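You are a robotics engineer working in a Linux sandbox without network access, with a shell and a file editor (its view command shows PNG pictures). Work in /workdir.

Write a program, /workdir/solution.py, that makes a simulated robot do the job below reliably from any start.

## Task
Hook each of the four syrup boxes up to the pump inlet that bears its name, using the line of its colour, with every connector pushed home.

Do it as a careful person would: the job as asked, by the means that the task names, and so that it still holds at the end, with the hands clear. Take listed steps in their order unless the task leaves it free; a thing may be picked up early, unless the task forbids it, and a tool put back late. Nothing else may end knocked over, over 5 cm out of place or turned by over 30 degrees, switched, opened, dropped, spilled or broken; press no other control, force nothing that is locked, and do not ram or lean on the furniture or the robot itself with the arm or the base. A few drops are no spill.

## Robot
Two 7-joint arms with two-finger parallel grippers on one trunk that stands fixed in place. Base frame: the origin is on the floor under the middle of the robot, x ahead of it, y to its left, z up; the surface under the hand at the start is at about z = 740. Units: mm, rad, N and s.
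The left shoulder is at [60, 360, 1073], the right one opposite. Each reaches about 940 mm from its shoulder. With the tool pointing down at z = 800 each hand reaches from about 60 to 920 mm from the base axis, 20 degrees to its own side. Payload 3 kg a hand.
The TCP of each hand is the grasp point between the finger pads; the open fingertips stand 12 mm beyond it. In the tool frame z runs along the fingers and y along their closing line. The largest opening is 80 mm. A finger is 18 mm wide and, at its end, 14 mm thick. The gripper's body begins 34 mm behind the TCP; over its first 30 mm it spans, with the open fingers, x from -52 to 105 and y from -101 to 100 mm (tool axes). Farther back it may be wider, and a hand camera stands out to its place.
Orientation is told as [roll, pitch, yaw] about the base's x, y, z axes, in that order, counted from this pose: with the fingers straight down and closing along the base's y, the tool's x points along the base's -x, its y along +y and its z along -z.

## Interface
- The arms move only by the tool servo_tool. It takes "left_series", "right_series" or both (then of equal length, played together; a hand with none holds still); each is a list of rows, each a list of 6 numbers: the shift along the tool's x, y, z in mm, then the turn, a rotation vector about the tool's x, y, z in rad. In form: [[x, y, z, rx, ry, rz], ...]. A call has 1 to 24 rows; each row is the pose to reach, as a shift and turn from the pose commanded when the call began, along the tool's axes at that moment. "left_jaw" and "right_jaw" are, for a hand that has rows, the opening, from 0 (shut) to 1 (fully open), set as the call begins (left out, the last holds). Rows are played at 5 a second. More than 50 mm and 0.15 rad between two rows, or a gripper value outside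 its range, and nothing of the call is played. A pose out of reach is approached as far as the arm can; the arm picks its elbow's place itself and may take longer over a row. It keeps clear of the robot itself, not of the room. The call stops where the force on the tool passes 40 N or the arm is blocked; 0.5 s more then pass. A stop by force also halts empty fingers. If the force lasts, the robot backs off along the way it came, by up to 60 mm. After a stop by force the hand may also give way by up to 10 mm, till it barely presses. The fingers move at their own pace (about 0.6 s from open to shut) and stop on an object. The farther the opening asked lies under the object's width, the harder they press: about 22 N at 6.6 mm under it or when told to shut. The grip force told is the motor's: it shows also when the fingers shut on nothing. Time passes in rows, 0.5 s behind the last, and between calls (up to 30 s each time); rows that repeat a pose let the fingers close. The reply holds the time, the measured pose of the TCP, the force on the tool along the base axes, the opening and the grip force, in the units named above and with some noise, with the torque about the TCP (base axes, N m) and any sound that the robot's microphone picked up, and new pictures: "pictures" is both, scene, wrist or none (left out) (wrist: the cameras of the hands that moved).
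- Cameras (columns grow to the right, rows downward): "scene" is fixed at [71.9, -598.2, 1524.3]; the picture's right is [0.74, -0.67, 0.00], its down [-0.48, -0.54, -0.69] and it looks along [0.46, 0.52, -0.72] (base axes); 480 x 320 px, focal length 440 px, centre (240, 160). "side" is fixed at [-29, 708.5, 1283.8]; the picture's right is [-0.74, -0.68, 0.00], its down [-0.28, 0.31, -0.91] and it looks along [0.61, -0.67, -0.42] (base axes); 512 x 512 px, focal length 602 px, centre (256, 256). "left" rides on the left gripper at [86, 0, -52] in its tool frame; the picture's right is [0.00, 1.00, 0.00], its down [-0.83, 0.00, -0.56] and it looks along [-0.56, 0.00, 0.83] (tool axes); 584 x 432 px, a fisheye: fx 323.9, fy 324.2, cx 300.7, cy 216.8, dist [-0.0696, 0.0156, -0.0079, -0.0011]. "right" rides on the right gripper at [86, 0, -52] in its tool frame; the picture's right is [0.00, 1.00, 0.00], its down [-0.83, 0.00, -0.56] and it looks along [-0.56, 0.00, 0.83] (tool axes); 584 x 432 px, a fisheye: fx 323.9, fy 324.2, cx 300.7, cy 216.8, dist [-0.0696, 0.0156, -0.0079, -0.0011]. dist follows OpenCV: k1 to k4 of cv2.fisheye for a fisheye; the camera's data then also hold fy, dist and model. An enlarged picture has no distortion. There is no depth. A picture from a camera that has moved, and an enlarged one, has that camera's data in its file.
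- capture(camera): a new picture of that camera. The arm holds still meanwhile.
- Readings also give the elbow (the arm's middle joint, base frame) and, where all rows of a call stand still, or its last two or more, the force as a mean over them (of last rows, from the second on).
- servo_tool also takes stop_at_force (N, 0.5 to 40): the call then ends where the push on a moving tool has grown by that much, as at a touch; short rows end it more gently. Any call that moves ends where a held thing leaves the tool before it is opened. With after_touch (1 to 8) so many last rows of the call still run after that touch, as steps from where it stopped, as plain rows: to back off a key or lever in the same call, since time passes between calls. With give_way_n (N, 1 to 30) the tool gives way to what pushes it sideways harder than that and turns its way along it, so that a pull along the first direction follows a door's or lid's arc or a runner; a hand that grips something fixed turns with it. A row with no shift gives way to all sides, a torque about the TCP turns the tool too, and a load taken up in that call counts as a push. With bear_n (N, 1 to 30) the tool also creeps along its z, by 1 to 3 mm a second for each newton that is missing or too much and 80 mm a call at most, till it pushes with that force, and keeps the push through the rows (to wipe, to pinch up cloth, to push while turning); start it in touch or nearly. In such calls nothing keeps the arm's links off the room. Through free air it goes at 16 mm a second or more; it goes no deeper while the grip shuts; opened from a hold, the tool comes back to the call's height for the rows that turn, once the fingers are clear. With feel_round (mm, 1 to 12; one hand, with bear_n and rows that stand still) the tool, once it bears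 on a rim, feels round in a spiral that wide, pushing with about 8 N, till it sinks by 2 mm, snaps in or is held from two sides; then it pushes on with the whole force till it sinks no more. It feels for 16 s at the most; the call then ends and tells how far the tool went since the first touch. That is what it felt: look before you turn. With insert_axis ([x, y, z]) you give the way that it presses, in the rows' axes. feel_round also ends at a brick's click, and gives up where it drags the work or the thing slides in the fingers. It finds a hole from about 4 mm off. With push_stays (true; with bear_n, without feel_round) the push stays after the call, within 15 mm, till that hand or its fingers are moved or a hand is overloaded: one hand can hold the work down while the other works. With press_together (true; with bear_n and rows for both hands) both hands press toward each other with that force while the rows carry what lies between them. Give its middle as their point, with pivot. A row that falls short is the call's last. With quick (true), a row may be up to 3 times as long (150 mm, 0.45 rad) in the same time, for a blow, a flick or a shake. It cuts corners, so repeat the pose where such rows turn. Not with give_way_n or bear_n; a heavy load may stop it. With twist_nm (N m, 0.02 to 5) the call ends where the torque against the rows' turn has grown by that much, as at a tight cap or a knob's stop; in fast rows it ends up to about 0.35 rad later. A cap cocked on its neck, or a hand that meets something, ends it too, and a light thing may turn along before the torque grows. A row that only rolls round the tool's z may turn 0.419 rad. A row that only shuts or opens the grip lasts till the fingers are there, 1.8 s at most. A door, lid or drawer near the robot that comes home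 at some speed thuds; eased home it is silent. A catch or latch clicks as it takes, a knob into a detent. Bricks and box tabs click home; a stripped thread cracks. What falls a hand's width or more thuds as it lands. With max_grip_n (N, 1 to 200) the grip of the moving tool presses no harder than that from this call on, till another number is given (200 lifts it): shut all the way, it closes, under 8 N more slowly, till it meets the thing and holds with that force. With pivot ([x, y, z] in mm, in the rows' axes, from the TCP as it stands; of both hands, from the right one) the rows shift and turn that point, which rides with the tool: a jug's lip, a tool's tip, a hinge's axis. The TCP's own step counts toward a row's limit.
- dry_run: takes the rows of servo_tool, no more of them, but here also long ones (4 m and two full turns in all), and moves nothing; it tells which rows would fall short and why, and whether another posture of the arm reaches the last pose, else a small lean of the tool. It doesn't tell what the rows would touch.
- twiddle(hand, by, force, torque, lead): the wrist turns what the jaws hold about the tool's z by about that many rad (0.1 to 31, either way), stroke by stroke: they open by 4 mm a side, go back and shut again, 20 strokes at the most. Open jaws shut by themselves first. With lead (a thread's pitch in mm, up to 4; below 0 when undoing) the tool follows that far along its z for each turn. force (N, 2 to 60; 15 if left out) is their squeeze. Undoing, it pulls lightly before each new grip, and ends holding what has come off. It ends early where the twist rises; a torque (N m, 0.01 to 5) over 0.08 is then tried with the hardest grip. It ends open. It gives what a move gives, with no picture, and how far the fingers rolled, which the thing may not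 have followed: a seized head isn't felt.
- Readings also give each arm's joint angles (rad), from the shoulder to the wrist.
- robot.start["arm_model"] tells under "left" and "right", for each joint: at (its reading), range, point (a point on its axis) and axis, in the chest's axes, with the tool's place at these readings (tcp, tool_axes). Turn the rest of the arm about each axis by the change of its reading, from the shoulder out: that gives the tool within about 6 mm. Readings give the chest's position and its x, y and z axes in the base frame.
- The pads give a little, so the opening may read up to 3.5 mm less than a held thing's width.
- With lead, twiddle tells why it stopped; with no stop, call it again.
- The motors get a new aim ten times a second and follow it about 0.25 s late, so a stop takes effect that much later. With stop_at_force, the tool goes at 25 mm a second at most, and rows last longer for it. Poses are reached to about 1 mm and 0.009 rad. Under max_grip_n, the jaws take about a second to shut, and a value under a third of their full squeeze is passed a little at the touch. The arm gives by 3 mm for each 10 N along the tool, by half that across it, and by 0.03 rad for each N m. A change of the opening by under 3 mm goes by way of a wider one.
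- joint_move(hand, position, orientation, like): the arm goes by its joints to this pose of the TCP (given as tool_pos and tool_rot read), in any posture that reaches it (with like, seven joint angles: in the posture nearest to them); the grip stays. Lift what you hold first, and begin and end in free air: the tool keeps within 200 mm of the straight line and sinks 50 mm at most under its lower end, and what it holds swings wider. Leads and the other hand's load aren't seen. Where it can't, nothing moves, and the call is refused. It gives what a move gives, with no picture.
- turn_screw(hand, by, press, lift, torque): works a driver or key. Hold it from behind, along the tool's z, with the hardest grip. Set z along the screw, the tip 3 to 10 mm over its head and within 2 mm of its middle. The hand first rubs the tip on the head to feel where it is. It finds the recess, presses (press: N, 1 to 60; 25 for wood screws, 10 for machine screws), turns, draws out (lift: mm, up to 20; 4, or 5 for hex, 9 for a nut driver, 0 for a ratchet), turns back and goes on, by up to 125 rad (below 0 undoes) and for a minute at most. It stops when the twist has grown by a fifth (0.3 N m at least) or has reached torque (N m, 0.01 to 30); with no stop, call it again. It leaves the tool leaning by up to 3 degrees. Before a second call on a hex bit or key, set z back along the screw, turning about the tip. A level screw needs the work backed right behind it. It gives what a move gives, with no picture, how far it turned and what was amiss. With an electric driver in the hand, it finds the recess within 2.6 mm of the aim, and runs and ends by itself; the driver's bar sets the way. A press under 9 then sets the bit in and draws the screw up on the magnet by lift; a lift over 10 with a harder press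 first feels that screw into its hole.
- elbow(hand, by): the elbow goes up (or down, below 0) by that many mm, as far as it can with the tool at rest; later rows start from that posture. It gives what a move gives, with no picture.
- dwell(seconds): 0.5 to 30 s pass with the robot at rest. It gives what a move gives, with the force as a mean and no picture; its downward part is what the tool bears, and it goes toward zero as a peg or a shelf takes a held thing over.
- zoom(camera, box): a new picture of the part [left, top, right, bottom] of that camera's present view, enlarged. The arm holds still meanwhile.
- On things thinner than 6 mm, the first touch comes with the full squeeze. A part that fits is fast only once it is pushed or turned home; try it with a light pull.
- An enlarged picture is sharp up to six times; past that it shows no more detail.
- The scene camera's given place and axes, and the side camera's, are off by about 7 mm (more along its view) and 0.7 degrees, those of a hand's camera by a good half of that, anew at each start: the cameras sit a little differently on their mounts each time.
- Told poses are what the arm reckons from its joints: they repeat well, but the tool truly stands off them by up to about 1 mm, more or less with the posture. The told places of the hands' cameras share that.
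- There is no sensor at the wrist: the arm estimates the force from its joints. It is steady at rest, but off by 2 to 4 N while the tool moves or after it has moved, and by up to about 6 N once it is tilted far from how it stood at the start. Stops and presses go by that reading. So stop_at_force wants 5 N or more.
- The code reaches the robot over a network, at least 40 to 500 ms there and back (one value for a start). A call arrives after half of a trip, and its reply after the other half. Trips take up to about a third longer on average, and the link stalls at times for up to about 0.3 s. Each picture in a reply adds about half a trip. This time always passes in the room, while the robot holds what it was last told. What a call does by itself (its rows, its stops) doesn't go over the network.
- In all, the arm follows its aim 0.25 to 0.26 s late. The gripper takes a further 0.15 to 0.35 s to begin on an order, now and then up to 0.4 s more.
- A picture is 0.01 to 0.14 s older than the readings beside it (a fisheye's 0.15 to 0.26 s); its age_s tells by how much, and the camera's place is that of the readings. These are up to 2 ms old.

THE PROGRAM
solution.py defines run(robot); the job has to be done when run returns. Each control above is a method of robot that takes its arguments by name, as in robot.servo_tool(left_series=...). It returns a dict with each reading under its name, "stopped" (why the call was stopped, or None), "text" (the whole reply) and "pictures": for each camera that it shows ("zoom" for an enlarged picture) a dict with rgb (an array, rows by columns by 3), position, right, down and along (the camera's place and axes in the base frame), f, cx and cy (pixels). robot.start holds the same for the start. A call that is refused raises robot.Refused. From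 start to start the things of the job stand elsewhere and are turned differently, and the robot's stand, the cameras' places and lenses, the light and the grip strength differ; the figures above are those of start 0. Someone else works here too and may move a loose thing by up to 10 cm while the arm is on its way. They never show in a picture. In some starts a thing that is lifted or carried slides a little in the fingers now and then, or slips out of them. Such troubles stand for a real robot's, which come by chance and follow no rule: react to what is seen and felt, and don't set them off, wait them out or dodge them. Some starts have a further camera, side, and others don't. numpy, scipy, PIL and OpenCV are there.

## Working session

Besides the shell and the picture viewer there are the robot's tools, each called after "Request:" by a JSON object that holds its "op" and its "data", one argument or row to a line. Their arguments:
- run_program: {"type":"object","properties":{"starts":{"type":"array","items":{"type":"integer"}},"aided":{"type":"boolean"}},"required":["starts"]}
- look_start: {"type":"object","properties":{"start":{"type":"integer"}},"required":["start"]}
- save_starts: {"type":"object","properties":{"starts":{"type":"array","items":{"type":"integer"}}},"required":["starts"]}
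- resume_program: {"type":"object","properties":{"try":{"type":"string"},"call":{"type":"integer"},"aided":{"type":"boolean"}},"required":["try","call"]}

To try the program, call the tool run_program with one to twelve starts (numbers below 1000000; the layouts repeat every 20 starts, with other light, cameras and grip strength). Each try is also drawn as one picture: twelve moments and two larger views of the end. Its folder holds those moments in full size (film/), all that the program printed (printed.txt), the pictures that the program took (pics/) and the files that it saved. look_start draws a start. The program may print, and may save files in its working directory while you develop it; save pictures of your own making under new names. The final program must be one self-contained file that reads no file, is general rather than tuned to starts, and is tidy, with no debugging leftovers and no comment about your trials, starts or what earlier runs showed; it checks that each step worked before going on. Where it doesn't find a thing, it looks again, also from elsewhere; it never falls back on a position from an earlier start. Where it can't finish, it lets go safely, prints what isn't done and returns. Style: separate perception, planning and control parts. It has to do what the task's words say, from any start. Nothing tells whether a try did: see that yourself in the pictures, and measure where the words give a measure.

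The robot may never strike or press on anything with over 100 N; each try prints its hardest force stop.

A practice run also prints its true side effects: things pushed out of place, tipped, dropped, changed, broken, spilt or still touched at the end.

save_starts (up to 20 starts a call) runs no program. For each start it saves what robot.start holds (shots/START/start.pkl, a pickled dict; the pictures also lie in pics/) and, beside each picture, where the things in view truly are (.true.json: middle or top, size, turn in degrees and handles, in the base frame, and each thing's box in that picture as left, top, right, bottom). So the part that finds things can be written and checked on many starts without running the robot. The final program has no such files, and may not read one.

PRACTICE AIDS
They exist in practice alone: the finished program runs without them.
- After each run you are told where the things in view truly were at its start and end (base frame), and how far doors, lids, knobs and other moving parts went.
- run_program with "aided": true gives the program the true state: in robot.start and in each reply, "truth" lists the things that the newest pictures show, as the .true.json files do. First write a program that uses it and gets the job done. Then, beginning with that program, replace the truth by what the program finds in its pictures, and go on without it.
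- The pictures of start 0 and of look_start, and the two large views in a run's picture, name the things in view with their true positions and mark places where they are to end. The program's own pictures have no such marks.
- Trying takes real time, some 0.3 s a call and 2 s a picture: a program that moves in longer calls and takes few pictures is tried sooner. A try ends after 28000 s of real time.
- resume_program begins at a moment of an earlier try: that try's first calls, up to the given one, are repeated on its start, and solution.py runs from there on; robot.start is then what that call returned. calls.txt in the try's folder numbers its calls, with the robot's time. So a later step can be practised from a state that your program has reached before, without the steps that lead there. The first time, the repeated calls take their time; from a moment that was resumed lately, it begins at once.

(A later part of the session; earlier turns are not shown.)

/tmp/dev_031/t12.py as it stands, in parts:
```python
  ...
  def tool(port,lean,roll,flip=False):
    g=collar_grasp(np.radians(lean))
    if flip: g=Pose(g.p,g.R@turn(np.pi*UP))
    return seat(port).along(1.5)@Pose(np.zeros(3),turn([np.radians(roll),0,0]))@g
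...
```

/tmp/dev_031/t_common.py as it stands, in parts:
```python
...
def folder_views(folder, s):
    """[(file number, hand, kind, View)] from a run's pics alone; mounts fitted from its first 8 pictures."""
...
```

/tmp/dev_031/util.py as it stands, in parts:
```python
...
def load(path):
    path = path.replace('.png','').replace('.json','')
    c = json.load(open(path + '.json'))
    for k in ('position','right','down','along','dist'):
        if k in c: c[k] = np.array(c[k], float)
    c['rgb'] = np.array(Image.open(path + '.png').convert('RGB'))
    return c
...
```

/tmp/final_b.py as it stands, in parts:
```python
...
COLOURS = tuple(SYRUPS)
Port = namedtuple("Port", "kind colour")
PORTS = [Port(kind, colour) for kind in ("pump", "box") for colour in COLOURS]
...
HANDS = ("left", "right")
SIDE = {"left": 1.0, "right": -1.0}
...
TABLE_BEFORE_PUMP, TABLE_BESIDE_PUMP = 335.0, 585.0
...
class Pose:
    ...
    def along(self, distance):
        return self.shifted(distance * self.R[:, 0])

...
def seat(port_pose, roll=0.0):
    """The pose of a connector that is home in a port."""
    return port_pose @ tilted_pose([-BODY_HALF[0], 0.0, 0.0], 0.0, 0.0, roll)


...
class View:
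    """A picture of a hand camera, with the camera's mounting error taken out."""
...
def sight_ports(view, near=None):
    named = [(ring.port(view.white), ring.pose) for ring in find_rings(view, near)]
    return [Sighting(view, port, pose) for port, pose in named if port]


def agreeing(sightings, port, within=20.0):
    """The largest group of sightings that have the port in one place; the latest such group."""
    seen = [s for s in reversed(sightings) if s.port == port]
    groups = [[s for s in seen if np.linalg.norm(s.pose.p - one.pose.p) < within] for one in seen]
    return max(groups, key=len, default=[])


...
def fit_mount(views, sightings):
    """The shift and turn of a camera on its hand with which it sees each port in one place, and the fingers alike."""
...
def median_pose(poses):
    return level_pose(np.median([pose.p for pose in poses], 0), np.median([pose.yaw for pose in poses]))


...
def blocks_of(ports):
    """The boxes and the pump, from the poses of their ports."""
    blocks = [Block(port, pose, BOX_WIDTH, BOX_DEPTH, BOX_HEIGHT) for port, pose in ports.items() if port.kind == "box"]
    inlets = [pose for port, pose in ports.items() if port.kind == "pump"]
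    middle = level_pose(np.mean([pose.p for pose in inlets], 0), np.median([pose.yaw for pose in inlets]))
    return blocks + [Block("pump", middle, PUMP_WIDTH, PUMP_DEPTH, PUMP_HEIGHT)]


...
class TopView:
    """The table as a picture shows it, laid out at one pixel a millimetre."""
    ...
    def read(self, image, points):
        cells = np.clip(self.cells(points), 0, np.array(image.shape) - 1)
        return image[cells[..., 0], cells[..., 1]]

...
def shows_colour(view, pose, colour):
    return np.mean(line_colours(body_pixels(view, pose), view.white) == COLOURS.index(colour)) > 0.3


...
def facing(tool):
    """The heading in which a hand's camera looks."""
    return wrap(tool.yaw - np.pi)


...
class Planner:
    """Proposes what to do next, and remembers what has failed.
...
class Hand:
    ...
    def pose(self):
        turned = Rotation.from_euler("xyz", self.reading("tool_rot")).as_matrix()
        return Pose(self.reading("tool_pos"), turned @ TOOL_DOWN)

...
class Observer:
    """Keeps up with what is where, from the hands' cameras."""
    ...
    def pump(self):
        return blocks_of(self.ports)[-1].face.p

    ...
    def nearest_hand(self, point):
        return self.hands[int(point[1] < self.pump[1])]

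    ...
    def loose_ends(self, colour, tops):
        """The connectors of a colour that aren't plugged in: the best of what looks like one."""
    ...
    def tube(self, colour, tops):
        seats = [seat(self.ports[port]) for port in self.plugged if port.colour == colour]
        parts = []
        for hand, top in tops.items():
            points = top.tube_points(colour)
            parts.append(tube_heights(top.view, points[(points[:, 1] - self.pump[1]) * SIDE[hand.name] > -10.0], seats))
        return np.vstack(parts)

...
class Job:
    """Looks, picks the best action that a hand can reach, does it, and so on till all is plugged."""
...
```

```bash
cd /workdir/dev; sed -n 330,620p p6_control.py; cat x_dev.py; cat mk_resume.py
```

```text
        """How far a port's connector is seen to stand out from its seat, or None where the port is empty."""
        face, roll = self.ports[port], self.plugged[port].roll
        inward, there = np.sign(self.pump[1] - face.p[1]) * face.R[:, 1], False
        for aside in (0.0, 70.0):
            place = at_height(face.along(-25.0), 1110.0).p + aside * inward
            hand.go_elbow_up(camera_at(place, 0.5 * face.yaw, np.radians(-8.0)))
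            view = hand.look_closely(seat(face).p, 50.0)
            gap = gap_to_seat(view, port, face, roll)
            if gap is not None:
                return gap
            there |= shows_colour(view, seat(face), port.colour)
        return 0.0 if there else None


class Job:
    """Looks, picks the best action that a hand can reach, does it, and so on till all is plugged."""

    def __init__(self, robot):
        self.link = Link(robot)
        self.hands = [Hand(self.link, name) for name in HANDS]
        self.observer, self.planner = Observer(self.hands), Planner()
        self.skills = {Plug: self.plug, Shift: self.shift, Tug: self.shift, Drag: self.drag}
        self.latched, self.reseats = set(), Counter()

    def run(self):
        self.observer.survey()
        if len(self.observer.ports) == len(PORTS):
            self.work()
        for hand in self.hands:
            self.observer.stand_by(hand)
        for port in PORTS:
            if port not in self.latched:
                print(f"Not done: the {SYRUPS[port.colour]} line is not home in its {port.kind} port.")

    def work(self):
        """Acts till nothing is left to do; looks over the plugs then, and whenever one may sit loose."""
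        for _ in range(MOST_ACTIONS):
            heard = self.link.listen()
            acted = len(self.observer.plugged) < len(PORTS) and self.act()
            unsure = any(self.reseats[port] < MOST_RESEATS for port in self.observer.plugged.keys() - self.latched)
            if (heard("pop") or unsure or not acted) and self.all_seated() and not acted:
                return

    def act(self):
        """Does one action; looks from further places if it finds none. False if there is none at all."""
        for lookout in Observer.LOOKOUTS:
            scene = self.observer.scene(lookout)
            hand, action = self.choose(scene)
            if action:
                try:
                    self.skills[type(action)](hand, scene, action)
                    self.planner.note(action, worked=True)
                except Setback as setback:
                    print(f"Trying again: {setback}.")
                    self.planner.note(action, worked=False)
                hand.rise()
                self.observer.park(hand)
                if isinstance(action, Tug):
                    self.observer.survey()
                return True
        return False

    def choose(self, scene):
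        for action in self.planner.actions(scene):
            hand, path = self.hands[HANDS.index(action.hand)], action.way(scene)
            self.make_room(hand, path)
            if hand.reaches(path + [at_height(path[-1], CLEAR_Z - 70.0)]):
                return hand, action
        return None, None

    def make_room(self, hand, path):
        """Takes the other hand out to its side if the path comes near it."""
        other = next(other for other in self.hands if other is not hand)
        side = SIDE[other.name]
        if min(side * (other.pose.p[1] - pose.p[1]) for pose in path) < 300.0:
            other.go_elbow_up(camera_at([330.0, 620.0 * side, 1190.0], 0.0, 0.0))

    def hover(self, hand, scene, action, opening):
        """Brings the hand over a connector and finds exactly how that lies."""
        above, rough = self.observer.confirm(hand, action.connector, action.grasp)
        pick, obstacles = rough.pose @ action.grasp, solids(scene, action.connector)
        if obstacles.clearance([pick], hand_shape(opening))[0] < 0.0:
            raise Setback(f"the hand has no room at the {rough.colour} connector")
        if not hand.reaches([at_height(pick, CLEAR_Z), pick]):
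            raise Setback(f"the {hand.name} hand can't get down to the {rough.colour} connector")
        close_by = pick.shifted(80.0 * UP)
        cramped = obstacles.clearance([close_by], hand_shape(hand.width))[0] < 6.0
        hand.follow([at_height(pick, CLEAR_Z)], opening=opening if cramped else None)
        hand.follow([close_by], guard=15.0, rest=3)
        self.observer.forget(rough)
        return exact_pose(above, hand.look_closely(rough.pose.p, 42.0), rough.pose)

    @staticmethod
    def lay_down(hand, obstacles, goal, shape):
        """Carries what the hand holds to a pose on the table, or failing that lowers it where it is."""
        heights = goal.p[2] + np.array([32.0, 55.0, 80.0])
        heights = np.unique(np.maximum(heights, min(hand.pose.p[2], heights[-1])))
        try:
            hand.carry(obstacles, goal.shifted(10.0 * UP), shape, heights)
        finally:
            if hand.width > 3.0:
                hand.creep((goal.p[2] + 0.5 - hand.pose.p[2]) * UP, 1.5, 7.0)

    def shift(self, hand, scene, action):
        lying = self.hover(hand, scene, action, PINCH_OPENING)
        pick = tilted_pose(lying.p, lying.yaw, np.clip(lying.pitch, -0.2, 0.2)) @ action.grasp
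        obstacles, shape = solids(scene, action.connector), hand_shape(32.0, action.grasp)
        hand.follow([pick.shifted(20.0 * UP)], guard=12.0, opening=PINCH_OPENING)
        hand.settle(pick.shifted(9.0 * UP))
        hand.creep(-9.0 * UP, 1.5, 7.0)
        try:
            if not 27.0 < hand.grip(0.0) < 39.0:
                raise Setback(f"the fingers missed the {action.connector.colour} connector")
            if isinstance(action, Tug):
                with suppress(Setback):
                    hand.carry(obstacles, action.stroke[0], shape, action.stroke[0].p[2:])
                    hand.jerk(action.stroke[1].p - action.stroke[0].p)
            self.lay_down(hand, obstacles, action.goal, shape)
        finally:
            hand.grip(PINCH_OPENING)

    def drag(self, hand, scene, action):
        self.observer.forget(self.observer.confirm(hand, action.connector, action.grasp)[1])
        _, above, pick = action.way_down()
        hand.follow([above], opening=TUBE_OPENING)
        hand.follow([pick.shifted(30.0 * UP)], guard=15.0)
        hand.settle(pick.shifted(12.0 * UP))
        hand.creep(-12.0 * UP, 1.5, 7.0)
        try:
            if not 2.0 < hand.grip(0.0) < 10.0:
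                raise Setback(f"the fingers missed the {action.connector.colour} tube")
            self.lay_down(hand, solids(scene), action.goal, hand_shape(8.0))
        finally:
            hand.grip(TUBE_OPENING)

    def plug(self, hand, scene, action):
        grasp = self.take_by_collar(hand, scene, action)
        with self.holding(hand, scene, action, grasp):
            self.carry_to_port(hand, scene, action, grasp)
            self.push_home(hand, action, grasp)

    @contextmanager
    def holding(self, hand, scene, action, grasp):
        """Lets go of the collar afterwards; after a setback it first lays what it still holds back on the table."""
        try:
            yield
        except Setback:
            self.observer.ports[action.port] = scene.ports[action.port]
            if hand.width > 3.0:
                goals = resting_places(scene, action.connector, action.port, {}, 15.0)[0] or [action.connector.pose]
                with suppress(Setback):
                    self.lay_down(hand, solids(scene, action.connector), goals[0] @ grasp, hand_shape(12.0, grasp))
            raise
        finally:
            self.release_collar(hand, grasp)

    def take_by_collar(self, hand, scene, action):
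        """Shuts the fingers on the collar, up against the body; gives the tool's pose in the connector's frame."""
        lying = as_taken(self.hover(hand, scene, action, COLLAR_OPENING), lean_of(action.grasp))
        behind = above_table(lying.along(-5.0) @ action.grasp, hand_shape(COLLAR_OPENING))
        hand.follow([behind.shifted(30.0 * UP)], guard=12.0, opening=COLLAR_OPENING)
        hand.settle(behind.shifted(22.0 * UP))
        with suppress(Setback):
            hand.settle(behind, guard=8.0)
        if not hand.is_at(behind, 5.0, 0.05):
            raise Setback(f"the fingers can't get down to the {action.connector.colour} connector's collar")
        hand.grip(ASTRIDE_OPENING)
        hand.creep(8.0 * heading(lying.yaw), 1.5, 8.0)
        if not 7.5 < hand.grip(0.0) < 11.5:
            self.release_collar(hand, action.grasp)
            raise Setback(f"the fingers missed the {action.connector.colour} connector's collar")
        return Pose(np.r_[action.grasp.p[:2], lying.to_local(hand.pose.p)[2]], action.grasp.R)

    @staticmethod
    def release_collar(hand, grasp):
        hand.grip(COLLAR_OPENING)
        held = hand.pose @ grasp.inverse()
        way_out = [held.along(-3.0), held.along(-5.0).shifted(30.0 * held.R[:, 2])]
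        with suppress(Setback):
            hand.follow([pose @ grasp for pose in way_out], step=8.0, guard=15.0)

    def carry_to_port(self, hand, scene, action, grasp):
        """Brings the connector right before its port, whose place it takes from close by on the way."""
        view_from = viewing_pose(seat(scene.ports[action.port], action.roll), grasp)
        obstacles, shape = solids(scene, action.connector), hand_shape(12.0, grasp)
        hand.carry(obstacles, view_from, shape, view_from.p[2:], rest=3)
        if hand.width < 7.5:
            raise Setback(f"the {action.connector.colour} connector slipped")
        self.observer.refine(hand, action.port)
        seated = seat(self.observer.ports[action.port], action.roll)
        hand.follow([seated.along(-SPIGOT_LENGTH - 12.0) @ grasp], guard=12.0)
        hand.settle(seated.along(-SPIGOT_LENGTH - 5.0) @ grasp)

    def push_home(self, hand, plug, grasp):
        """Feels the spigot into the port and pushes till it clicks; draws it out again if it doesn't.

        A connector that leaves the fingers on the way counts as being in the port till that has been looked at.
        """
        face, heard = self.observer.ports[plug.port], self.link.listen()
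        home, axis = seat(face, plug.roll) @ grasp, face.R[:, 0]
        self.observer.plugged[plug.port] = plug
        hand.feel_in(axis)
        for limit, beyond in ((14.0, 3.5), (18.0, 7.0)):
            if not heard("snap") and -MOST_OVERRUN < hand.short_of(home, axis) < SPIGOT_LENGTH - 2.0:
                hand.creep((max(hand.short_of(home, axis), 0.0) + beyond) * axis, 0.6, limit)
        if heard("snap") or -MOST_OVERRUN < hand.short_of(home, axis) < SPIGOT_LENGTH / 2:
            self.press(hand, home, axis, 13.0 if heard("snap") else 22.0)
        if not heard("snap"):
            hand.grip(0.0)
            hand.creep((hand.short_of(home, axis) - SPIGOT_LENGTH - 12.0) * axis, 2.0)
            if hand.width > 3.0:
                del self.observer.plugged[plug.port]
            raise Setback("the connector didn't click home")
        self.note_home(plug.port, hand.short_of(home, axis))

    @staticmethod
    def press(hand, home, axis, force):
        """Presses a connector flush, with the fingers loosely astride its collar."""
        missing = hand.short_of(home, axis)
        hand.grip(ASTRIDE_OPENING)
        with suppress(Setback):
            hand.follow([home.shifted(-(missing + 1.5) * axis)], step=2.0, guard=8.0)
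        hand.creep((max(missing, 0.0) + 7.0) * axis, 0.6, force)

    def all_seated(self):
        """Looks at each plugged port from above; False if one was empty or had to be seen to."""
        scene, seated = self.observer.scene(Observer.LOOKOUTS[0]), True
        for hand in self.hands:
            ports = [port for port in scene.plugged if self.observer.nearest_hand(scene.ports[port].p) is hand]
            for port in sorted(ports, key=lambda port: scene.ports[port].p[1]):
                self.make_room(hand, [scene.ports[port]])
                seated &= self.check_seated(hand, scene, port)
            self.observer.park(hand)
        return seated

    def check_seated(self, hand, scene, port):
        """True if the port needs nothing more, or nothing more can be done for it."""
        gap, plug = self.observer.gap(hand, port), self.observer.plugged[port]
        if gap is None:
            self.note_empty(port)
            return False
        if gap < MOST_GAP and port in self.latched:
            return True
        if self.reseats[port] >= MOST_RESEATS:
            self.latched.discard(port)
            return True
        self.reseats[port] += 1
        if plug.hand != hand.name:
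            self.observer.park(hand)
            hand = self.hands[HANDS.index(plug.hand)]
        with suppress(Setback):
            self.reseat(hand, replace(scene, plugged=scene.plugged - {port}), plug)
        hand.rise()
        self.observer.park(hand)
        return False

    def reseat(self, hand, scene, plug):
        """Presses on a connector that stands out of its port; if that doesn't get it home, takes it and pushes anew."""
        seated, heard = seat(scene.ports[plug.port], plug.roll), self.link.listen()
        home, axis = seated @ plug.grasp, seated.R[:, 0]
        behind = home.shifted(-(SPIGOT_LENGTH + 2.0) * axis)
        above = behind.shifted(30.0 * seated.R[:, 2])
        self.make_room(hand, [above])
        hand.go_by([at_height(above, z), above] for z in (CLEAR_Z, CLEAR_Z - 35.0))
        hand.grip(COLLAR_OPENING)
        hand.settle(behind, guard=8.0)
        self.press(hand, home, axis, 15.0)
        missing = hand.short_of(home, axis)
        with self.holding(hand, scene, plug, plug.grasp):
            if hand.grip(0.0) < 3.0:
                self.note_empty(plug.port)
            elif heard("snap") or (plug.port in self.latched and missing < MOST_GAP):
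                self.note_home(plug.port, missing)
            else:
                self.latched.discard(plug.port)
                self.push_home(hand, plug, plug.grasp)

    def note_home(self, port, nearer):
        """Notes a connector as home, and its port's face as so much nearer than it was thought to be."""
        self.latched.add(port)
        self.observer.ports[port] = self.observer.ports[port].along(-nearer)

    def note_empty(self, port):
        print(f"Trying again: the {port.colour} connector has come out of its {port.kind} port.")
        del self.observer.plugged[port]
        self.latched.discard(port)


def run(robot):
    Job(robot).run()


# ---- dev logging (not part of the final program) ----
import pickle as _pk, traceback as _tb, time as _time
np.set_printoptions(precision=1, suppress=True, linewidth=200)
_LOG = []; _LINES = []; _T = [0.0]
def _fmt(x):
    if isinstance(x, Pose): return 'P(%.1f %.1f %.1f y%.1f p%.1f r%.0f)' % (*x.p, np.degrees(x.yaw), np.degrees(x.pitch), np.degrees(np.arctan2(x.R[2, 1], x.R[2, 2])))
    if isinstance(x, Action): return '%s %s %s at %.0f %.0f y%.0f grasp y%.0f l%.0f cost %.0f ' % (type(x).__name__, x.hand, _fmt(x.port), *x.connector.pose.p[:2], np.degrees(x.connector.pose.yaw), np.degrees(facing(x.grasp)), -np.degrees(x.grasp.pitch), x.cost) + ('roll %.0f easy %d tube %.0f' % (np.degrees(x.roll), x.easy, x.tube_gap) if isinstance(x, Plug) else 'goal %.0f %.0f f%.0f l%.0f' % (*x.goal.p[:2], np.degrees(facing(x.goal)), -np.degrees(x.goal.pitch)) if isinstance(x, Shift) else '')
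    if isinstance(x, Connector): return type(x).__name__ + '(' + ' '.join(_fmt(v) for v in vars(x).values()) + ')'
    if isinstance(x, Port): return x.kind + ':' + x.colour
    if isinstance(x, Ring): return 'Ring(%s s%.2f)' % (_fmt(x.pose), x.support)
    if isinstance(x, Hand): return x.name
    if isinstance(x, Scene): return 'Scene(' + '; '.join('%s %.0f %.0f y%.0f' % (c.colour, *c.pose.p[:2], np.degrees(c.pose.yaw)) for c in x.loose) + ')'
    if isinstance(x, (tuple, list)): return '[' + ' '.join(_fmt(v) for v in x[:8]) + ']'
    if isinstance(x, View): return 'view'
    if isinstance(x, float): return '%.2f' % x
    return str(x)[:80]
def _note(*a): _LINES.append('%3d ' % len(_LOG) + ' '.join(str(x) for x in a))
def _true(rep):
    try:
        pic = rep['pictures']['zoom']; out = []
        for t in rep.get('truth') or []:
            if 'connector' in t['name']:
                c = np.array(t['centre']); d = c - pic['position']; z = d @ pic['along']
                u, v = pic['cx'] + pic['f'] * (d @ pic['right']) / z, pic['cy'] + pic['f'] * (d @ pic['down']) / z
                out.append((np.hypot(u - 292, v - 292), 'TRUE %s %s y%.0f' % (t['name'].split()[0], c, np.degrees(wrap(np.radians(t['yaw'] + 90))))))
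        return min(out)[1] if out else ''
    except Exception as e: return repr(e) + str(rep.get('truth'))[:200]
class _Proxy:
    def __init__(s, r): s.r = r; s.start = r.start; s.Refused = r.Refused
    def __getattr__(s, name):
        def f(**kw):
            rep = getattr(s.r, name)(**kw)
            _LOG.append((name, kw, {k: ({c: {a: b for a, b in p.items() if a != 'rgb'} for c, p in v.items()} if k == 'pictures' else v) for k, v in rep.items()}))
            h = 'left' if 'left_series' in kw or kw.get('hand') == 'left' else 'right'
            if name == 'dry_run': _note('  dry', h, rep['text'][:230])
            elif h + '_tool_pos' in rep:
                _note('  %s %s t%.0f n%d' % (name[:5], h[0], rep['time'], len(kw.get(h + '_series', []))), {k: (round(v, 2) if isinstance(v, float) else v) for k, v in kw.items() if 'series' not in k and k not in ('like', 'position', 'orientation', 'insert_axis')} or '', 'p', np.array(rep[h + '_tool_pos']), 'r', np.degrees(rep[h + '_tool_rot']), 'F', np.array(rep[h + '_contact_force']), 'w', rep[h + '_grip_width'], ('HEARD ' + str(rep['heard'])) if rep.get('heard') else '', ('STOP ' + rep['stopped'][:110]) if rep['stopped'] else '')
            else: _note('  ' + name, kw, _true(rep) if name == 'zoom' else '')
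            return rep
        return f
def _trace(owner, name, show=lambda a: ''):
    f = getattr(owner, name) if owner else globals()[name]
    def g(*a, **k):
        try: r = f(*a, **k)
        except Setback as e: _note(name, 'SETBACK', e); raise
        _note(name, show(a), '->', _fmt(r)); return r
    setattr(owner, name, g) if owner else globals().__setitem__(name, g)
for _o, _n in ((Job, 'choose'), (Observer, 'scene'), (Job, 'plug'), (Job, 'shift'), (Job, 'drag'), (Job, 'hover'), (Job, 'take_by_collar'), (None, 'find_again')): _trace(_o, _n)
_trace(Observer, 'gap', lambda a: _fmt(a[2]))
_trace(None, 'shows_ring'); _trace(None, 'fit_mount'); _trace(Job, 'reseat'); _trace(Job, 'note_empty', lambda a: _fmt(a[1]))
_ph = Job.push_home
def _push_home(s, hand, plug, grasp):
    seated = seat(s.observer.ports[plug.port], plug.roll); _note('push_home', _fmt(seated), 'tool', _fmt(seated @ grasp)); return _ph(s, hand, plug, grasp)
Job.push_home = _push_home
_sv = Observer.survey
def _survey(s):
    r = _sv(s); _note('ports', '; '.join(_fmt(k) + ' ' + _fmt(v) for k, v in s.ports.items())); _note('propped', s.propped); return r
Observer.survey = _survey
_fb = Observer.find_box
def _find_box(s, hand, port):
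    old = s.ports[port]; r = _fb(s, hand, port); _note('find_box', _fmt(port), _fmt(old), '->', _fmt(s.ports[port])); return r
Observer.find_box = _find_box
_HANDS = []
_hi = Hand.__init__
def _hand_init(s, *a): _hi(s, *a); _HANDS.append(s)
Hand.__init__ = _hand_init
_run = run
def run(robot):
    t0 = _time.time()
    try: _run(_Proxy(robot))
    except Exception:
        _note(_tb.format_exc()); print(_tb.format_exc()[-900:])
    finally:
        _note('real %.0f s, cpu %.0f s' % (_time.time() - t0, _time.process_time()))
        if True:
            _pk.dump(({k: v for k, v in robot.start.items() if k != 'pictures'}, _LOG, {h.name: (h.mount, h.white) for h in _HANDS}), open('log.pkl', 'wb')); open('trace.txt', 'w').write('\n'.join(_LINES) + '\n')
# mk_resume.py folder call : builds solution.py that goes on from that call with the state read from the trace
exec(open('/workdir/dev/t_common.py').read())
f,call=sys.argv[1],int(sys.argv[2]); cal=pickle.load(open(f'/workdir/runs/{f}/log.pkl','rb'))[2]
ports={}; plugged={}; area=None
for l in open(f'/workdir/runs/{f}/trace.txt'):
    w=l.split()
    if len(w)<2 or not w[0].isdigit(): continue
    if int(w[0])>call: break
    if w[1]=='ports': ports={(k,c):[float(x),float(y),float(z),float(np.radians(float(a)))] for k,c,x,y,z,a in re.findall(r'(\w+):(\w+) P\((\S+) (\S+) (\S+) y(\S+) ',l)}
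    if w[1]=='scene' and area is None:
        pl=np.array([[float(x),float(y)] for k,x,y,a in re.findall(r'(\w+) (-?\d+) (-?\d+) y(-?\d+)',l)]+[p[:2] for p in ports.values()]); area=np.array([pl.min(0)-[0,60],pl.max(0)+[0,60]]).tolist()
    if w[1]=='choose' and 'Plug' in l:
        m=re.search(r'Plug (\w+) (pump|box):(\w+) .* l(\d+) cost \d+ roll (-?\d+)',l); last=((m[2],m[3]),(m[1],float(np.radians(float(m[4]))),float(np.radians(float(m[5])))))
    if w[1]=='push_home':
        x,y,z,a=map(float,re.search(r'P\((\S+) (\S+) (\S+) y(\S+) ',l).groups()); p=level_pose([x,y,z],np.radians(a)).along(BODY_HALF[0]); ports[last[0]]=[*map(float,p.p),float(np.radians(a))]
    if w[1]=='plug' and w[2]=='->': plugged[last[0]]=last[1]
state=dict(cal={h:[list(map(float,v)) for v in cal[h]] for h in cal},ports=ports,plugged=plugged,area=area)
open('/workdir/solution.py','w').write(src+open('/workdir/dev/x_dev.py').read()+open('/workdir/dev/x_resume.py').read().replace('__FOLDER__',f).replace('__CALL__',str(call)).replace('__STATE__',repr(state)))
print(list(plugged))
```

View /workdir/runs/036_start181/film.png

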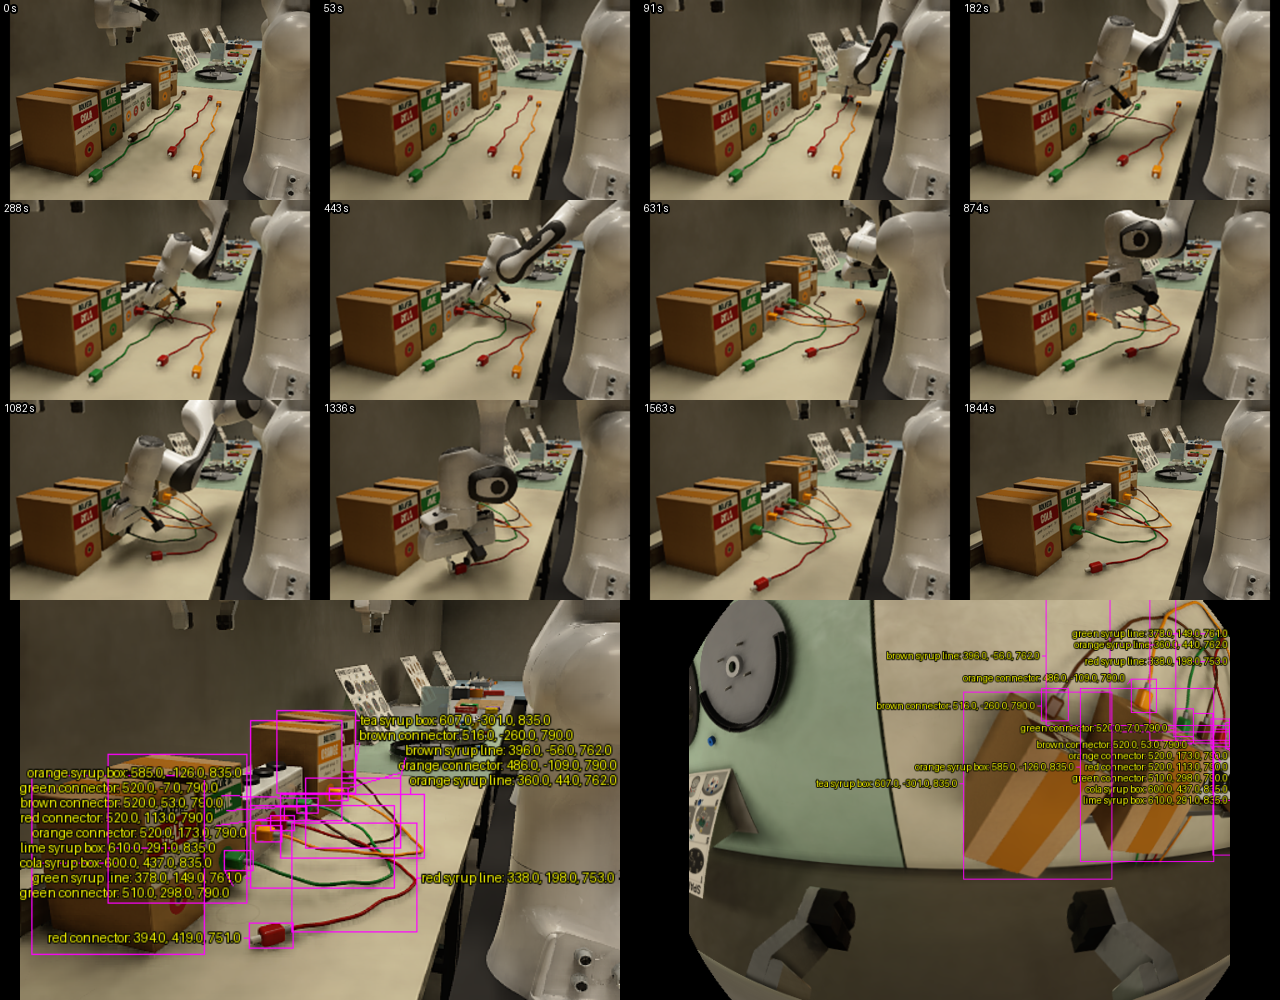

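```bash
cd /workdir/dev; cat > t77.py <<'E'
exec(open('/workdir/dev/t_common.py').read())
class H:
    def __init__(s,n): s.name=n
f='036_start181'
V=folder_views(f,181); hands=[H('left'),H('right')]; ob=Observer(hands)
S=[s for n,h,k,v in V[:8] for s in sight_ports(v)]
ob.ports={p:median_pose([s.pose for s in agreeing(S,p)]) for p in PORTS}
print({k:(v.p.round(),round(np.degrees(v.yaw))) for k,v in ob.ports.items()})
out=[]
for i,(n,h,k,v) in enumerate(V):
    if i>8 and k=='right' and V[i-1][2]=='left' and V[i-1][0]==n-1:
        views={hands[0]:V[i-1][3],hands[1]:v}
        xs, outward = ob.pump[0] + np.arange(-TABLE_BEFORE_PUMP, 100.0), np.arange(-70.0, TABLE_BESIDE_PUMP)
        tops={h:TopView(v,xs,np.sort(ob.pump[1]+SIDE[h.name]*outward),blocks_of(ob.ports)) for h,v in views.items()}
        for p in PORTS:
            if p not in ob.plugged and shows_colour(views[ob.nearest_hand(ob.ports[p].p)], seat(ob.ports[p]).along(-6), p.colour) and n>60 and False: ob.plugged[p]=None
        if n>int(sys.argv[1]): ob.plugged={p:None for p in PORTS if p!=Port('box','red')}
        loose=[e for c in COLOURS for e in ob.loose_ends(c,tops)]
        if ob.area is None:
            pl=np.array([c.pose.p[:2] for c in loose]+[p.p[:2] for p in ob.ports.values()]); ob.area=np.array([pl.min(0)-[0,60],pl.max(0)+[0,60]])
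        print(n,'; '.join('%s %.0f %.0f y%.0f' % (c.colour, *c.pose.p[:2], np.degrees(c.pose.yaw)) for c in loose if c.colour=='red' or n<100 or (c.colour=='green' and n<500)))
        out.append((f,n,{tuple(k):(v.p,v.yaw) for k,v in ob.ports.items()},[tuple(p) for p in ob.plugged],[(c.colour,*c.pose.p[:2],c.pose.yaw) for c in loose],{k:ob.tube(k,tops).astype(np.float32) for k in COLOURS},ob.area))
    elif k=='zoom' and n>330: print('     zoom',n,h,v.tool.p.round(),'facing %.0f lean %.0f'%(np.degrees(facing(v.tool)),-np.degrees(v.tool.pitch)))
pickle.dump([e for e in out if e[1]>int(sys.argv[1])],open('/workdir/dev/scenes181.pkl','wb'))
E
timeout 550 python3 t77.py 480
```

```text
{Port(kind='pump', colour='green'): (array([535.,  -9., 790.]), 0), Port(kind='pump', colour='brown'): (array([535.,  51., 790.]), 0), Port(kind='pump', colour='red'): (array([535., 112., 790.]), 0), Port(kind='pump', colour='orange'): (array([534., 172., 790.]), 0), Port(kind='box', colour='green'): (array([524., 297., 790.]), -4), Port(kind='box', colour='brown'): (array([ 529., -266.,  790.]), -25), Port(kind='box', colour='red'): (array([513., 439., 790.]), -1), Port(kind='box', colour='orange'): (array([ 500., -112.,  790.]), -10)}
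43 green 439 -101 y-90; green 468 485 y87; brown 476 -338 y-87; brown 481 248 y87; red 333 298 y90; red 333 -288 y-90; orange 278 -203 y-87; orange 240 382 y96
92 green 468 485 y87; green 439 -101 y-93; brown 482 248 y84; brown 477 -339 y-87; red 340 357 y81; orange 279 -203 y-87; orange 241 382 y93
125 green 468 485 y87; green 439 -101 y-93; red 341 358 y78
170 green 439 -102 y-90; green 468 485 y87; red 341 358 y78
202 green 467 462 y87; green 328 -101 y-108; red 340 358 y81
265 green 465 431 y75; red 336 305 y66
304 green 465 431 y75; red 335 306 y57
345 green 465 431 y75; red 335 306 y57
     zoom 351 right [ 499. -248.  988.] facing -3 lean -14
     zoom 355 right [ 468. -321.  846.] facing -5 lean 28
375 green 465 431 y75; red 335 306 y57
     zoom 380 right [ 384. -255.  989.] facing -0 lean -15
     zoom 386 right [ 355. -280.  836.] facing -145 lean 23
     zoom 396 right [ 441. -267.  854.] facing -36 lean 20
415 green 465 431 y75; red 335 306 y57
     zoom 418 right [394. 269. 987.] facing -33 lean -15
     zoom 423 right [337. 307. 848.] facing -32 lean -10
439 green 465 431 y75; red 401 369 y54
     zoom 442 right [532. 413. 987.] facing -15 lean -15
     zoom 447 right [462. 431. 849.] facing -14 lean 10
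463 green 435 340 y27; red 380 348 y45
     zoom 466 right [486. 292. 987.] facing -43 lean -15
     zoom 471 right [432. 343. 849.] facing -41 lean 10
487 red 366 339 y36
     zoom 493 right [478. 249. 986.] facing -12 lean -15
     zoom 497 right [380. 272. 836.] facing -12 lean 19
     zoom 506 right [444. 304. 863.] facing -4 lean 19
525 red 367 339 y36
     zoom 528 right [407. 282. 988.] facing -54 lean -15
     zoom 532 right [368. 338. 848.] facing -52 lean -10
549 red 401 419 y45
     zoom 552 right [452. 371. 988.] facing -42 lean -15
     zoom 556 right [399. 418. 849.] facing -44 lean 0
574 red 400 498 y66
     zoom 577 right [427. 561. 987.] facing 66 lean -15
     zoom 581 right [386. 469. 837.] facing 66 lean 19
590 red 400 498 y66
     zoom 593 right [463. 470. 988.] facing -24 lean -15
     zoom 597 right [399. 495. 849.] facing -24 lean 0
615 red 382 418 y51
     zoom 618 right [426. 472. 986.] facing 51 lean -15
629 red 382 418 y51
     zoom 632 right [435. 376. 987.] facing -38 lean -15
     zoom 636 right [381. 419. 849.] facing -38 lean 0
655 red 396 497 y69
     zoom 658 right [460. 472. 987.] facing -21 lean -15
     zoom 662 right [395. 497. 849.] facing -21 lean 0
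679 red 380 417 y54
     zoom 682 right [436. 377. 987.] facing -36 lean -15
     zoom 686 right [379. 419. 849.] facing -35 lean -0
703 red 395 496 y69
     zoom 706 right [459. 471. 987.] facing -21 lean -15
     zoom 710 right [394. 495. 849.] facing -21 lean 0
729 red 379 417 y54
     zoom 732 right [434. 376. 988.] facing -36 lean -15
     zoom 736 right [378. 418. 849.] facing -35 lean 0
755 red 394 496 y66
     zoom 758 right [457. 468. 987.] facing -24 lean -15
     zoom 762 right [393. 495. 850.] facing -23 lean -0
779 red 395 416 y51
     zoom 786 right [439. 470. 987.] facing 51 lean -15
798 red 394 416 y51
     zoom 807 right [435. 470. 986.] facing 50 lean -15
     zoom 811 right [376. 393. 842.] facing 51 lean 19
820 red 394 416 y51
     zoom 829 right [437. 469. 988.] facing 51 lean -15
840 red 395 416 y51
846 red 391 417 y54
859 red 394 414 y48
865 
891 red 395 416 y51
     zoom 894 right [ 588.  112. 1047.] facing 0 lean -8
     zoom 897 right [ 588.  171. 1046.] facing -0 lean -8
     zoom 900 right [ 578.  295. 1046.] facing -2 lean -8
     zoom 905 right [ 580. -271. 1047.] facing -12 lean -8
     zoom 909 right [ 553. -113. 1046.] facing -5 lean -8
     zoom 912 right [ 587.   -8. 1047.] facing 0 lean -8
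     zoom 915 right [ 587.   53. 1047.] facing -0 lean -8
```

```bash
cd /workdir/dev; cat x_resume.py; cat kin.py | head -60; sed -n '775,857p' ../runs/036_start181/calls.txt | awk '{printf "%s:%s:%s  ", $1,$2,substr($4,1,5)} END {print ""}'; python3 -c "
import pickle;d=pickle.load(open('/workdir/shots/1/start.pkl','rb'));print([j['range'] for j in d['arm_model']['left']['joints']] if 'joints' in d['arm_model']['left'] else d['arm_model']['left'])"
```

```text
# ---- dev: resume with the state of an earlier run ----
import re as _re
_FOLDER, _CALL = '__FOLDER__', __CALL__
_STATE = __STATE__
def _resumed_run(self):
    ob = self.observer
    for hand in self.hands: hand.mount, hand.white = (np.array(v) for v in _STATE['cal'][hand.name])
    ob.ports = {Port(*k): level_pose(v[:3], v[3]) for k, v in _STATE['ports'].items()}
    ob.area = np.array(_STATE['area'])
    for k, (h, lean, roll) in _STATE['plugged'].items():
        port = Port(*k); ob.plugged[port] = Plug(h, port, Connector(port.colour, level_pose([400, 0, 751], 0)), collar_grasp(lean), 0, roll, [], True, 9); self.latched.add(port)
    _note('ports', '; '.join(_fmt(k) + ' ' + _fmt(v) for k, v in ob.ports.items()))
    self.work()
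    for hand in self.hands: ob.stand_by(hand)
    print('latched', len(self.latched))
Job.run = _resumed_run
_run2 = run
def run(robot):
    start = dict(robot.dwell(seconds=0.5)); start['pictures'] = {h: robot.capture(camera=h)['pictures'][h] for h in HANDS}
    class R:
        Refused = robot.Refused
        def __getattr__(s, n): return getattr(robot, n)
    r = R(); r.start = start
    _run2(r)
import numpy as np
from lib0 import *
LO = np.array([-2.862, -1.728, -2.862, 0.105, -2.862, -0.576, -3.648]); HI = np.array([2.862, 1.728, 2.862, 3.037, 2.862, 3.124, 2.077])
def Rz(a):
    a = np.asarray(a, float); c, s, o = np.cos(a), np.sin(a), np.zeros_like(a)
    return np.stack([c, -s, o, s, c, o, o, o, o + 1], -1).reshape(a.shape + (3, 3))
def Ry(a):
    a = np.asarray(a, float); c, s, o = np.cos(a), np.sin(a), np.zeros_like(a)
    return np.stack([c, o, s, o, o + 1, o, -s, o, c], -1).reshape(a.shape + (3, 3))
A = np.array([82.5, 0, 316.]); B = np.array([-82.5, 0, 384.]); C = np.array([-88., 0, 207]); S = np.array([60, -360, 1073.])
M = np.diag([1., -1, 1])
def fk(q, hand='right'):
    R3 = Rz(q[0]) @ Ry(q[1]) @ Rz(q[2]); R4 = R3 @ Ry(q[3]); R6 = R4 @ Rz(q[4]) @ Ry(q[5])
    p = S + R3 @ A + R4 @ B + R6 @ C; R = R6 @ Rz(q[6])
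    return (M @ p, M @ R @ M) if hand == 'left' else (p, R)
def ik(p, R, hand='right', n=180):
    if hand == 'left': p, R = M @ p, M @ R @ M
    q7 = np.linspace(LO[6], HI[6], n)
    R6 = R @ Rz(-q7); v = p - R6 @ C - S
    a, b = np.linalg.norm(A), np.linalg.norm(B)
    with np.errstate(invalid='ignore'):
        q4 = np.arctan2(A[0], A[2]) - np.arctan2(B[0], B[2]) + np.arccos(((v * v).sum(1) - a * a - b * b) / (2 * a * b))
        v4 = Ry(-q4) @ A + B; v6 = np.einsum('nji,nj->ni', R6, v)
        out = []
        for sg in (1, -1):
            q6 = -np.arctan2(v6[:, 0], v6[:, 2]) + sg * np.arccos(v4[:, 2] / np.hypot(v6[:, 0], v6[:, 2]))
            q6 = (q6 + 1.8) % (2 * np.pi) - 1.8
            w = np.einsum('nij,nj->ni', Ry(q6), v6)
            q5 = np.arctan2(0 * q4, v4[:, 0]) - np.arctan2(w[:, 1], w[:, 0]); q5 = (q5 + np.pi) % (2 * np.pi) - np.pi
            R3 = R6 @ Ry(-q6) @ Rz(-q5) @ Ry(-q4)
            for s2 in (1, -1):
                q2 = s2 * np.arccos(R3[:, 2, 2]); q1 = np.arctan2(s2 * R3[:, 1, 2], s2 * R3[:, 0, 2]); q3 = np.arctan2(s2 * R3[:, 2, 1], -s2 * R3[:, 2, 0])
                out.append(np.c_[q1, q2, q3, q4, q5, q6, q7, S + R3 @ A, S + v])
    o = np.concatenate(out); return o[~np.isnan(o).any(1)]
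def margin(o): return np.minimum(o[:, :7] - LO, HI - o[:, :7]).min(1)
775:1715.5:joint  776:1717.0:servo  777:1717.3:captu  778:1717.6:captu  779:1720.5:joint  780:1722.0:servo  781:1724.0:joint  782:1725.5:servo  783:1725.8:captu  784:1726.1:captu  785:1729.2:servo  786:1729.5:captu  787:1730.1:dry_r  788:1733.0:servo  789:1735.5:joint  790:1737.0:servo  791:1739.4:joint  792:1741.0:servo  793:1743.3:joint  794:1745.6:servo  795:1745.9:captu  796:1746.3:captu  797:1749.6:joint  798:1751.9:servo  799:1753.9:joint  800:1755.4:servo  801:1755.7:captu  802:1756.0:captu  803:1759.8:servo  804:1760.0:captu  805:1760.7:dry_r  806:1763.6:servo  807:1765.9:joint  808:1767.4:servo  809:1770.2:servo  810:1770.4:captu  811:1771.0:dry_r  812:1773.9:servo  813:1775.6:joint  814:1777.1:servo  815:1781.0:servo  816:1781.2:captu  817:1781.8:dry_r  818:1784.8:servo  819:1787.6:joint  820:1789.2:servo  821:1791.5:servo  822:1791.8:captu  823:1792.4:dry_r  824:1795.3:servo  825:1797.0:joint  826:1798.5:servo  827:1799.5:captu  828:1799.9:captu  829:1803.1:joint  830:1804.7:servo  831:1804.9:zoom  832:1806.6:joint  833:1808.2:servo  834:1808.4:zoom  835:1810.6:joint  836:1812.1:servo  837:1812.4:zoom  838:1815.3:joint  839:1816.8:servo  840:1819.0:joint  841:1820.5:servo  842:1820.8:zoom  843:1822.8:joint  844:1824.3:servo  845:1824.6:zoom  846:1826.6:joint  847:1828.2:servo  848:1828.5:zoom  849:1830.4:joint  850:1831.9:servo  851:1832.2:zoom  852:1835.7:joint  853:1837.3:servo  854:1839.1:joint  855:1840.6:servo  856:1842.0:joint  857:1843.6:servo  
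{'at': [-0.06388, -0.39043, 0.03735, 2.49634, 0.01745, 1.03603, -0.03595], 'range': [[-2.86234, 2.86234], [-1.72788, 1.72788], [-2.86234, 2.86234], [0.10472, 3.03687], [-2.86234, 2.86234], [-0.57596, 3.12414], [-3.64774, 2.07694]], 'point': [[60.0, 360.0, 0.0], [60.0, 360.0, 0.0], [-60.0, 352.3, 292.2], [16.3, 354.1, 323.6], [388.4, 366.8, 198.7], [388.4, 366.8, 198.7], [476.3, 370.1, 91.6]], 'axis': [[0.0, 0.0, -1.0], [-0.0638, 0.998, 0.0], [0.3798, 0.0243, -0.9247], [-0.0293, 0.9995, 0.0142], [-0.8595, -0.0324, 0.5101], [-0.0382, 0.9993, -0.0008], [0.0004, 0.0008, 1.0]], 'slides': [False, False, False, False, False, False, False], 'tcp': [476.3, 370.0, -8.4], 'tool_axes': [[-1.0, -0.0023, 0.0004], [-0.0023, 1.0, -0.0008], [-0.0004, -0.0008, -1.0]]}
```

```bash
cd /workdir/dev; cat > mk181.py <<'E'
exec(open('/workdir/dev/t_common.py').read())
import os
if not os.path.exists('/workdir/dev/state181.txt'):
    V=folder_views('036_start181',181); cal={}
    for h in HANDS:
        vs=[v for n,hh,k,v in V[:8] if hh==h]; w=vs[0].white
        vs=[View(v.picture,v.tool,np.zeros(6),w) for v in vs]
        cal[h]=[list(map(float,fit_mount(vs,sum((sight_ports(v) for v in vs),[])))),list(map(float,w))]
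    e=pickle.load(open('/workdir/dev/scenes181.pkl','rb'))[2]
    state=dict(cal=cal,ports={k:[*map(float,p),float(a)] for k,(p,a) in e[2].items()},plugged={k:('left',0.4,0.0) for k in e[3]},area=np.array(e[6]).tolist())
    open('/workdir/dev/state181.txt','w').write(repr(state))
state=open('/workdir/dev/state181.txt').read()
extra='''
_act=Job.act; _N=[0]
class _End(Exception): pass
def _limited(s):
    _N[0]+=1
    if _N[0]>%s: raise _End()
    return _act(s)
Job.act=_limited
_pi=Planner.__init__
def _pinit(s): _pi(s); s.moves[Port('box','red')]=%s
Planner.__init__=_pinit
'''%(sys.argv[1],sys.argv[2])
open('/workdir/solution.py','w').write(src+open('/workdir/dev/x_dev.py').read()+extra+open('/workdir/dev/x_resume.py').read().replace('__FOLDER__','036').replace('__CALL__','0').replace('__STATE__',state))
print(state[:300])
E
python3 mk181.py 3 3
```

```text
{'cal': {'left': [[8.726202434960616, -1.6657637622805581, -7.544880636069169, 0.0026689894258286346, -0.00614156195103657, -0.008440332404197412], [152.65625, 140.41015625, 112.9169921875]], 'right': [[-2.1230664738115608, 3.6573381469355706, 4.412044475882694, 8.021816509310523e-05, -0.00282168160
```

Request:
{"op": "resume_program", "data": {
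  "try": "036_start181",
  "call": 516
}}

```text
start 181: the program ran to its end; ended at 1436 s after 111 calls; force stops 0; side effects: none; picture: runs/037_start181/film.png
truly, at the start (base frame, mm): orange syrup line middle [262.0, 91.0, 744.0]; orange connector middle [241.0, 386.0, 751.0], turned 4.0 degrees; orange connector middle [279.0, -203.0, 751.0], turned -176.0 degrees; red syrup line middle [335.0, 8.0, 744.0]; red connector middle [333.0, 303.0, 751.0], turned 0.0 degrees; red connector middle [332.0, -287.0, 751.0], turned 180.0 degrees; brown syrup line middle [474.0, -43.0, 744.0]; brown connector middle [481.0, 253.0, 751.0], turned -4.0 degrees; brown connector middle [477.0, -338.0, 751.0], turned -178.0 degrees; green syrup line middle [456.0, 192.0, 744.0]; green connector middle [468.0, 487.0, 751.0], turned -3.0 degrees; green connector middle [439.0, -103.0, 751.0], turned 177.0 degrees; orange syrup box middle [585.0, -126.0, 835.0], turned -100.0 degrees; lime syrup box middle [610.0, 291.0, 835.0], turned -94.0 degrees; cola syrup box middle [600.0, 437.0, 835.0], turned -91.0 degrees; tea syrup box middle [607.0, -301.0, 835.0], turned -114.0 degrees
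truly, at the end (base frame, mm): orange syrup line middle [361.0, 46.0, 762.0]; orange connector middle [520.0, 173.0, 790.0], turned -90.0 degrees; orange connector middle [486.0, -109.0, 790.0], turned -100.0 degrees; red syrup line middle [388.0, 243.0, 765.0]; red connector middle [500.0, 439.0, 790.0], turned -92.0 degrees; red connector middle [520.0, 113.0, 790.0], turned -90.0 degrees; brown syrup line middle [400.0, -51.0, 762.0]; brown connector middle [520.0, 53.0, 790.0], turned -90.0 degrees; brown connector middle [516.0, -260.0, 790.0], turned -114.0 degrees; green syrup line middle [378.0, 147.0, 760.0]; green connector middle [510.0, 298.0, 790.0], turned -93.0 degrees; green connector middle [520.0, -7.0, 790.0], turned -90.0 degrees; cola syrup box middle [600.0, 437.0, 835.0], turned -91.0 degrees; tea syrup box middle [607.0, -301.0, 835.0], turned -114.0 degrees; lime syrup box middle [610.0, 291.0, 835.0], turned -94.0 degrees; orange syrup box middle [585.0, -126.0, 835.0], turned -100.0 degrees
Trying again: the left hand fell short.
latched 8
```

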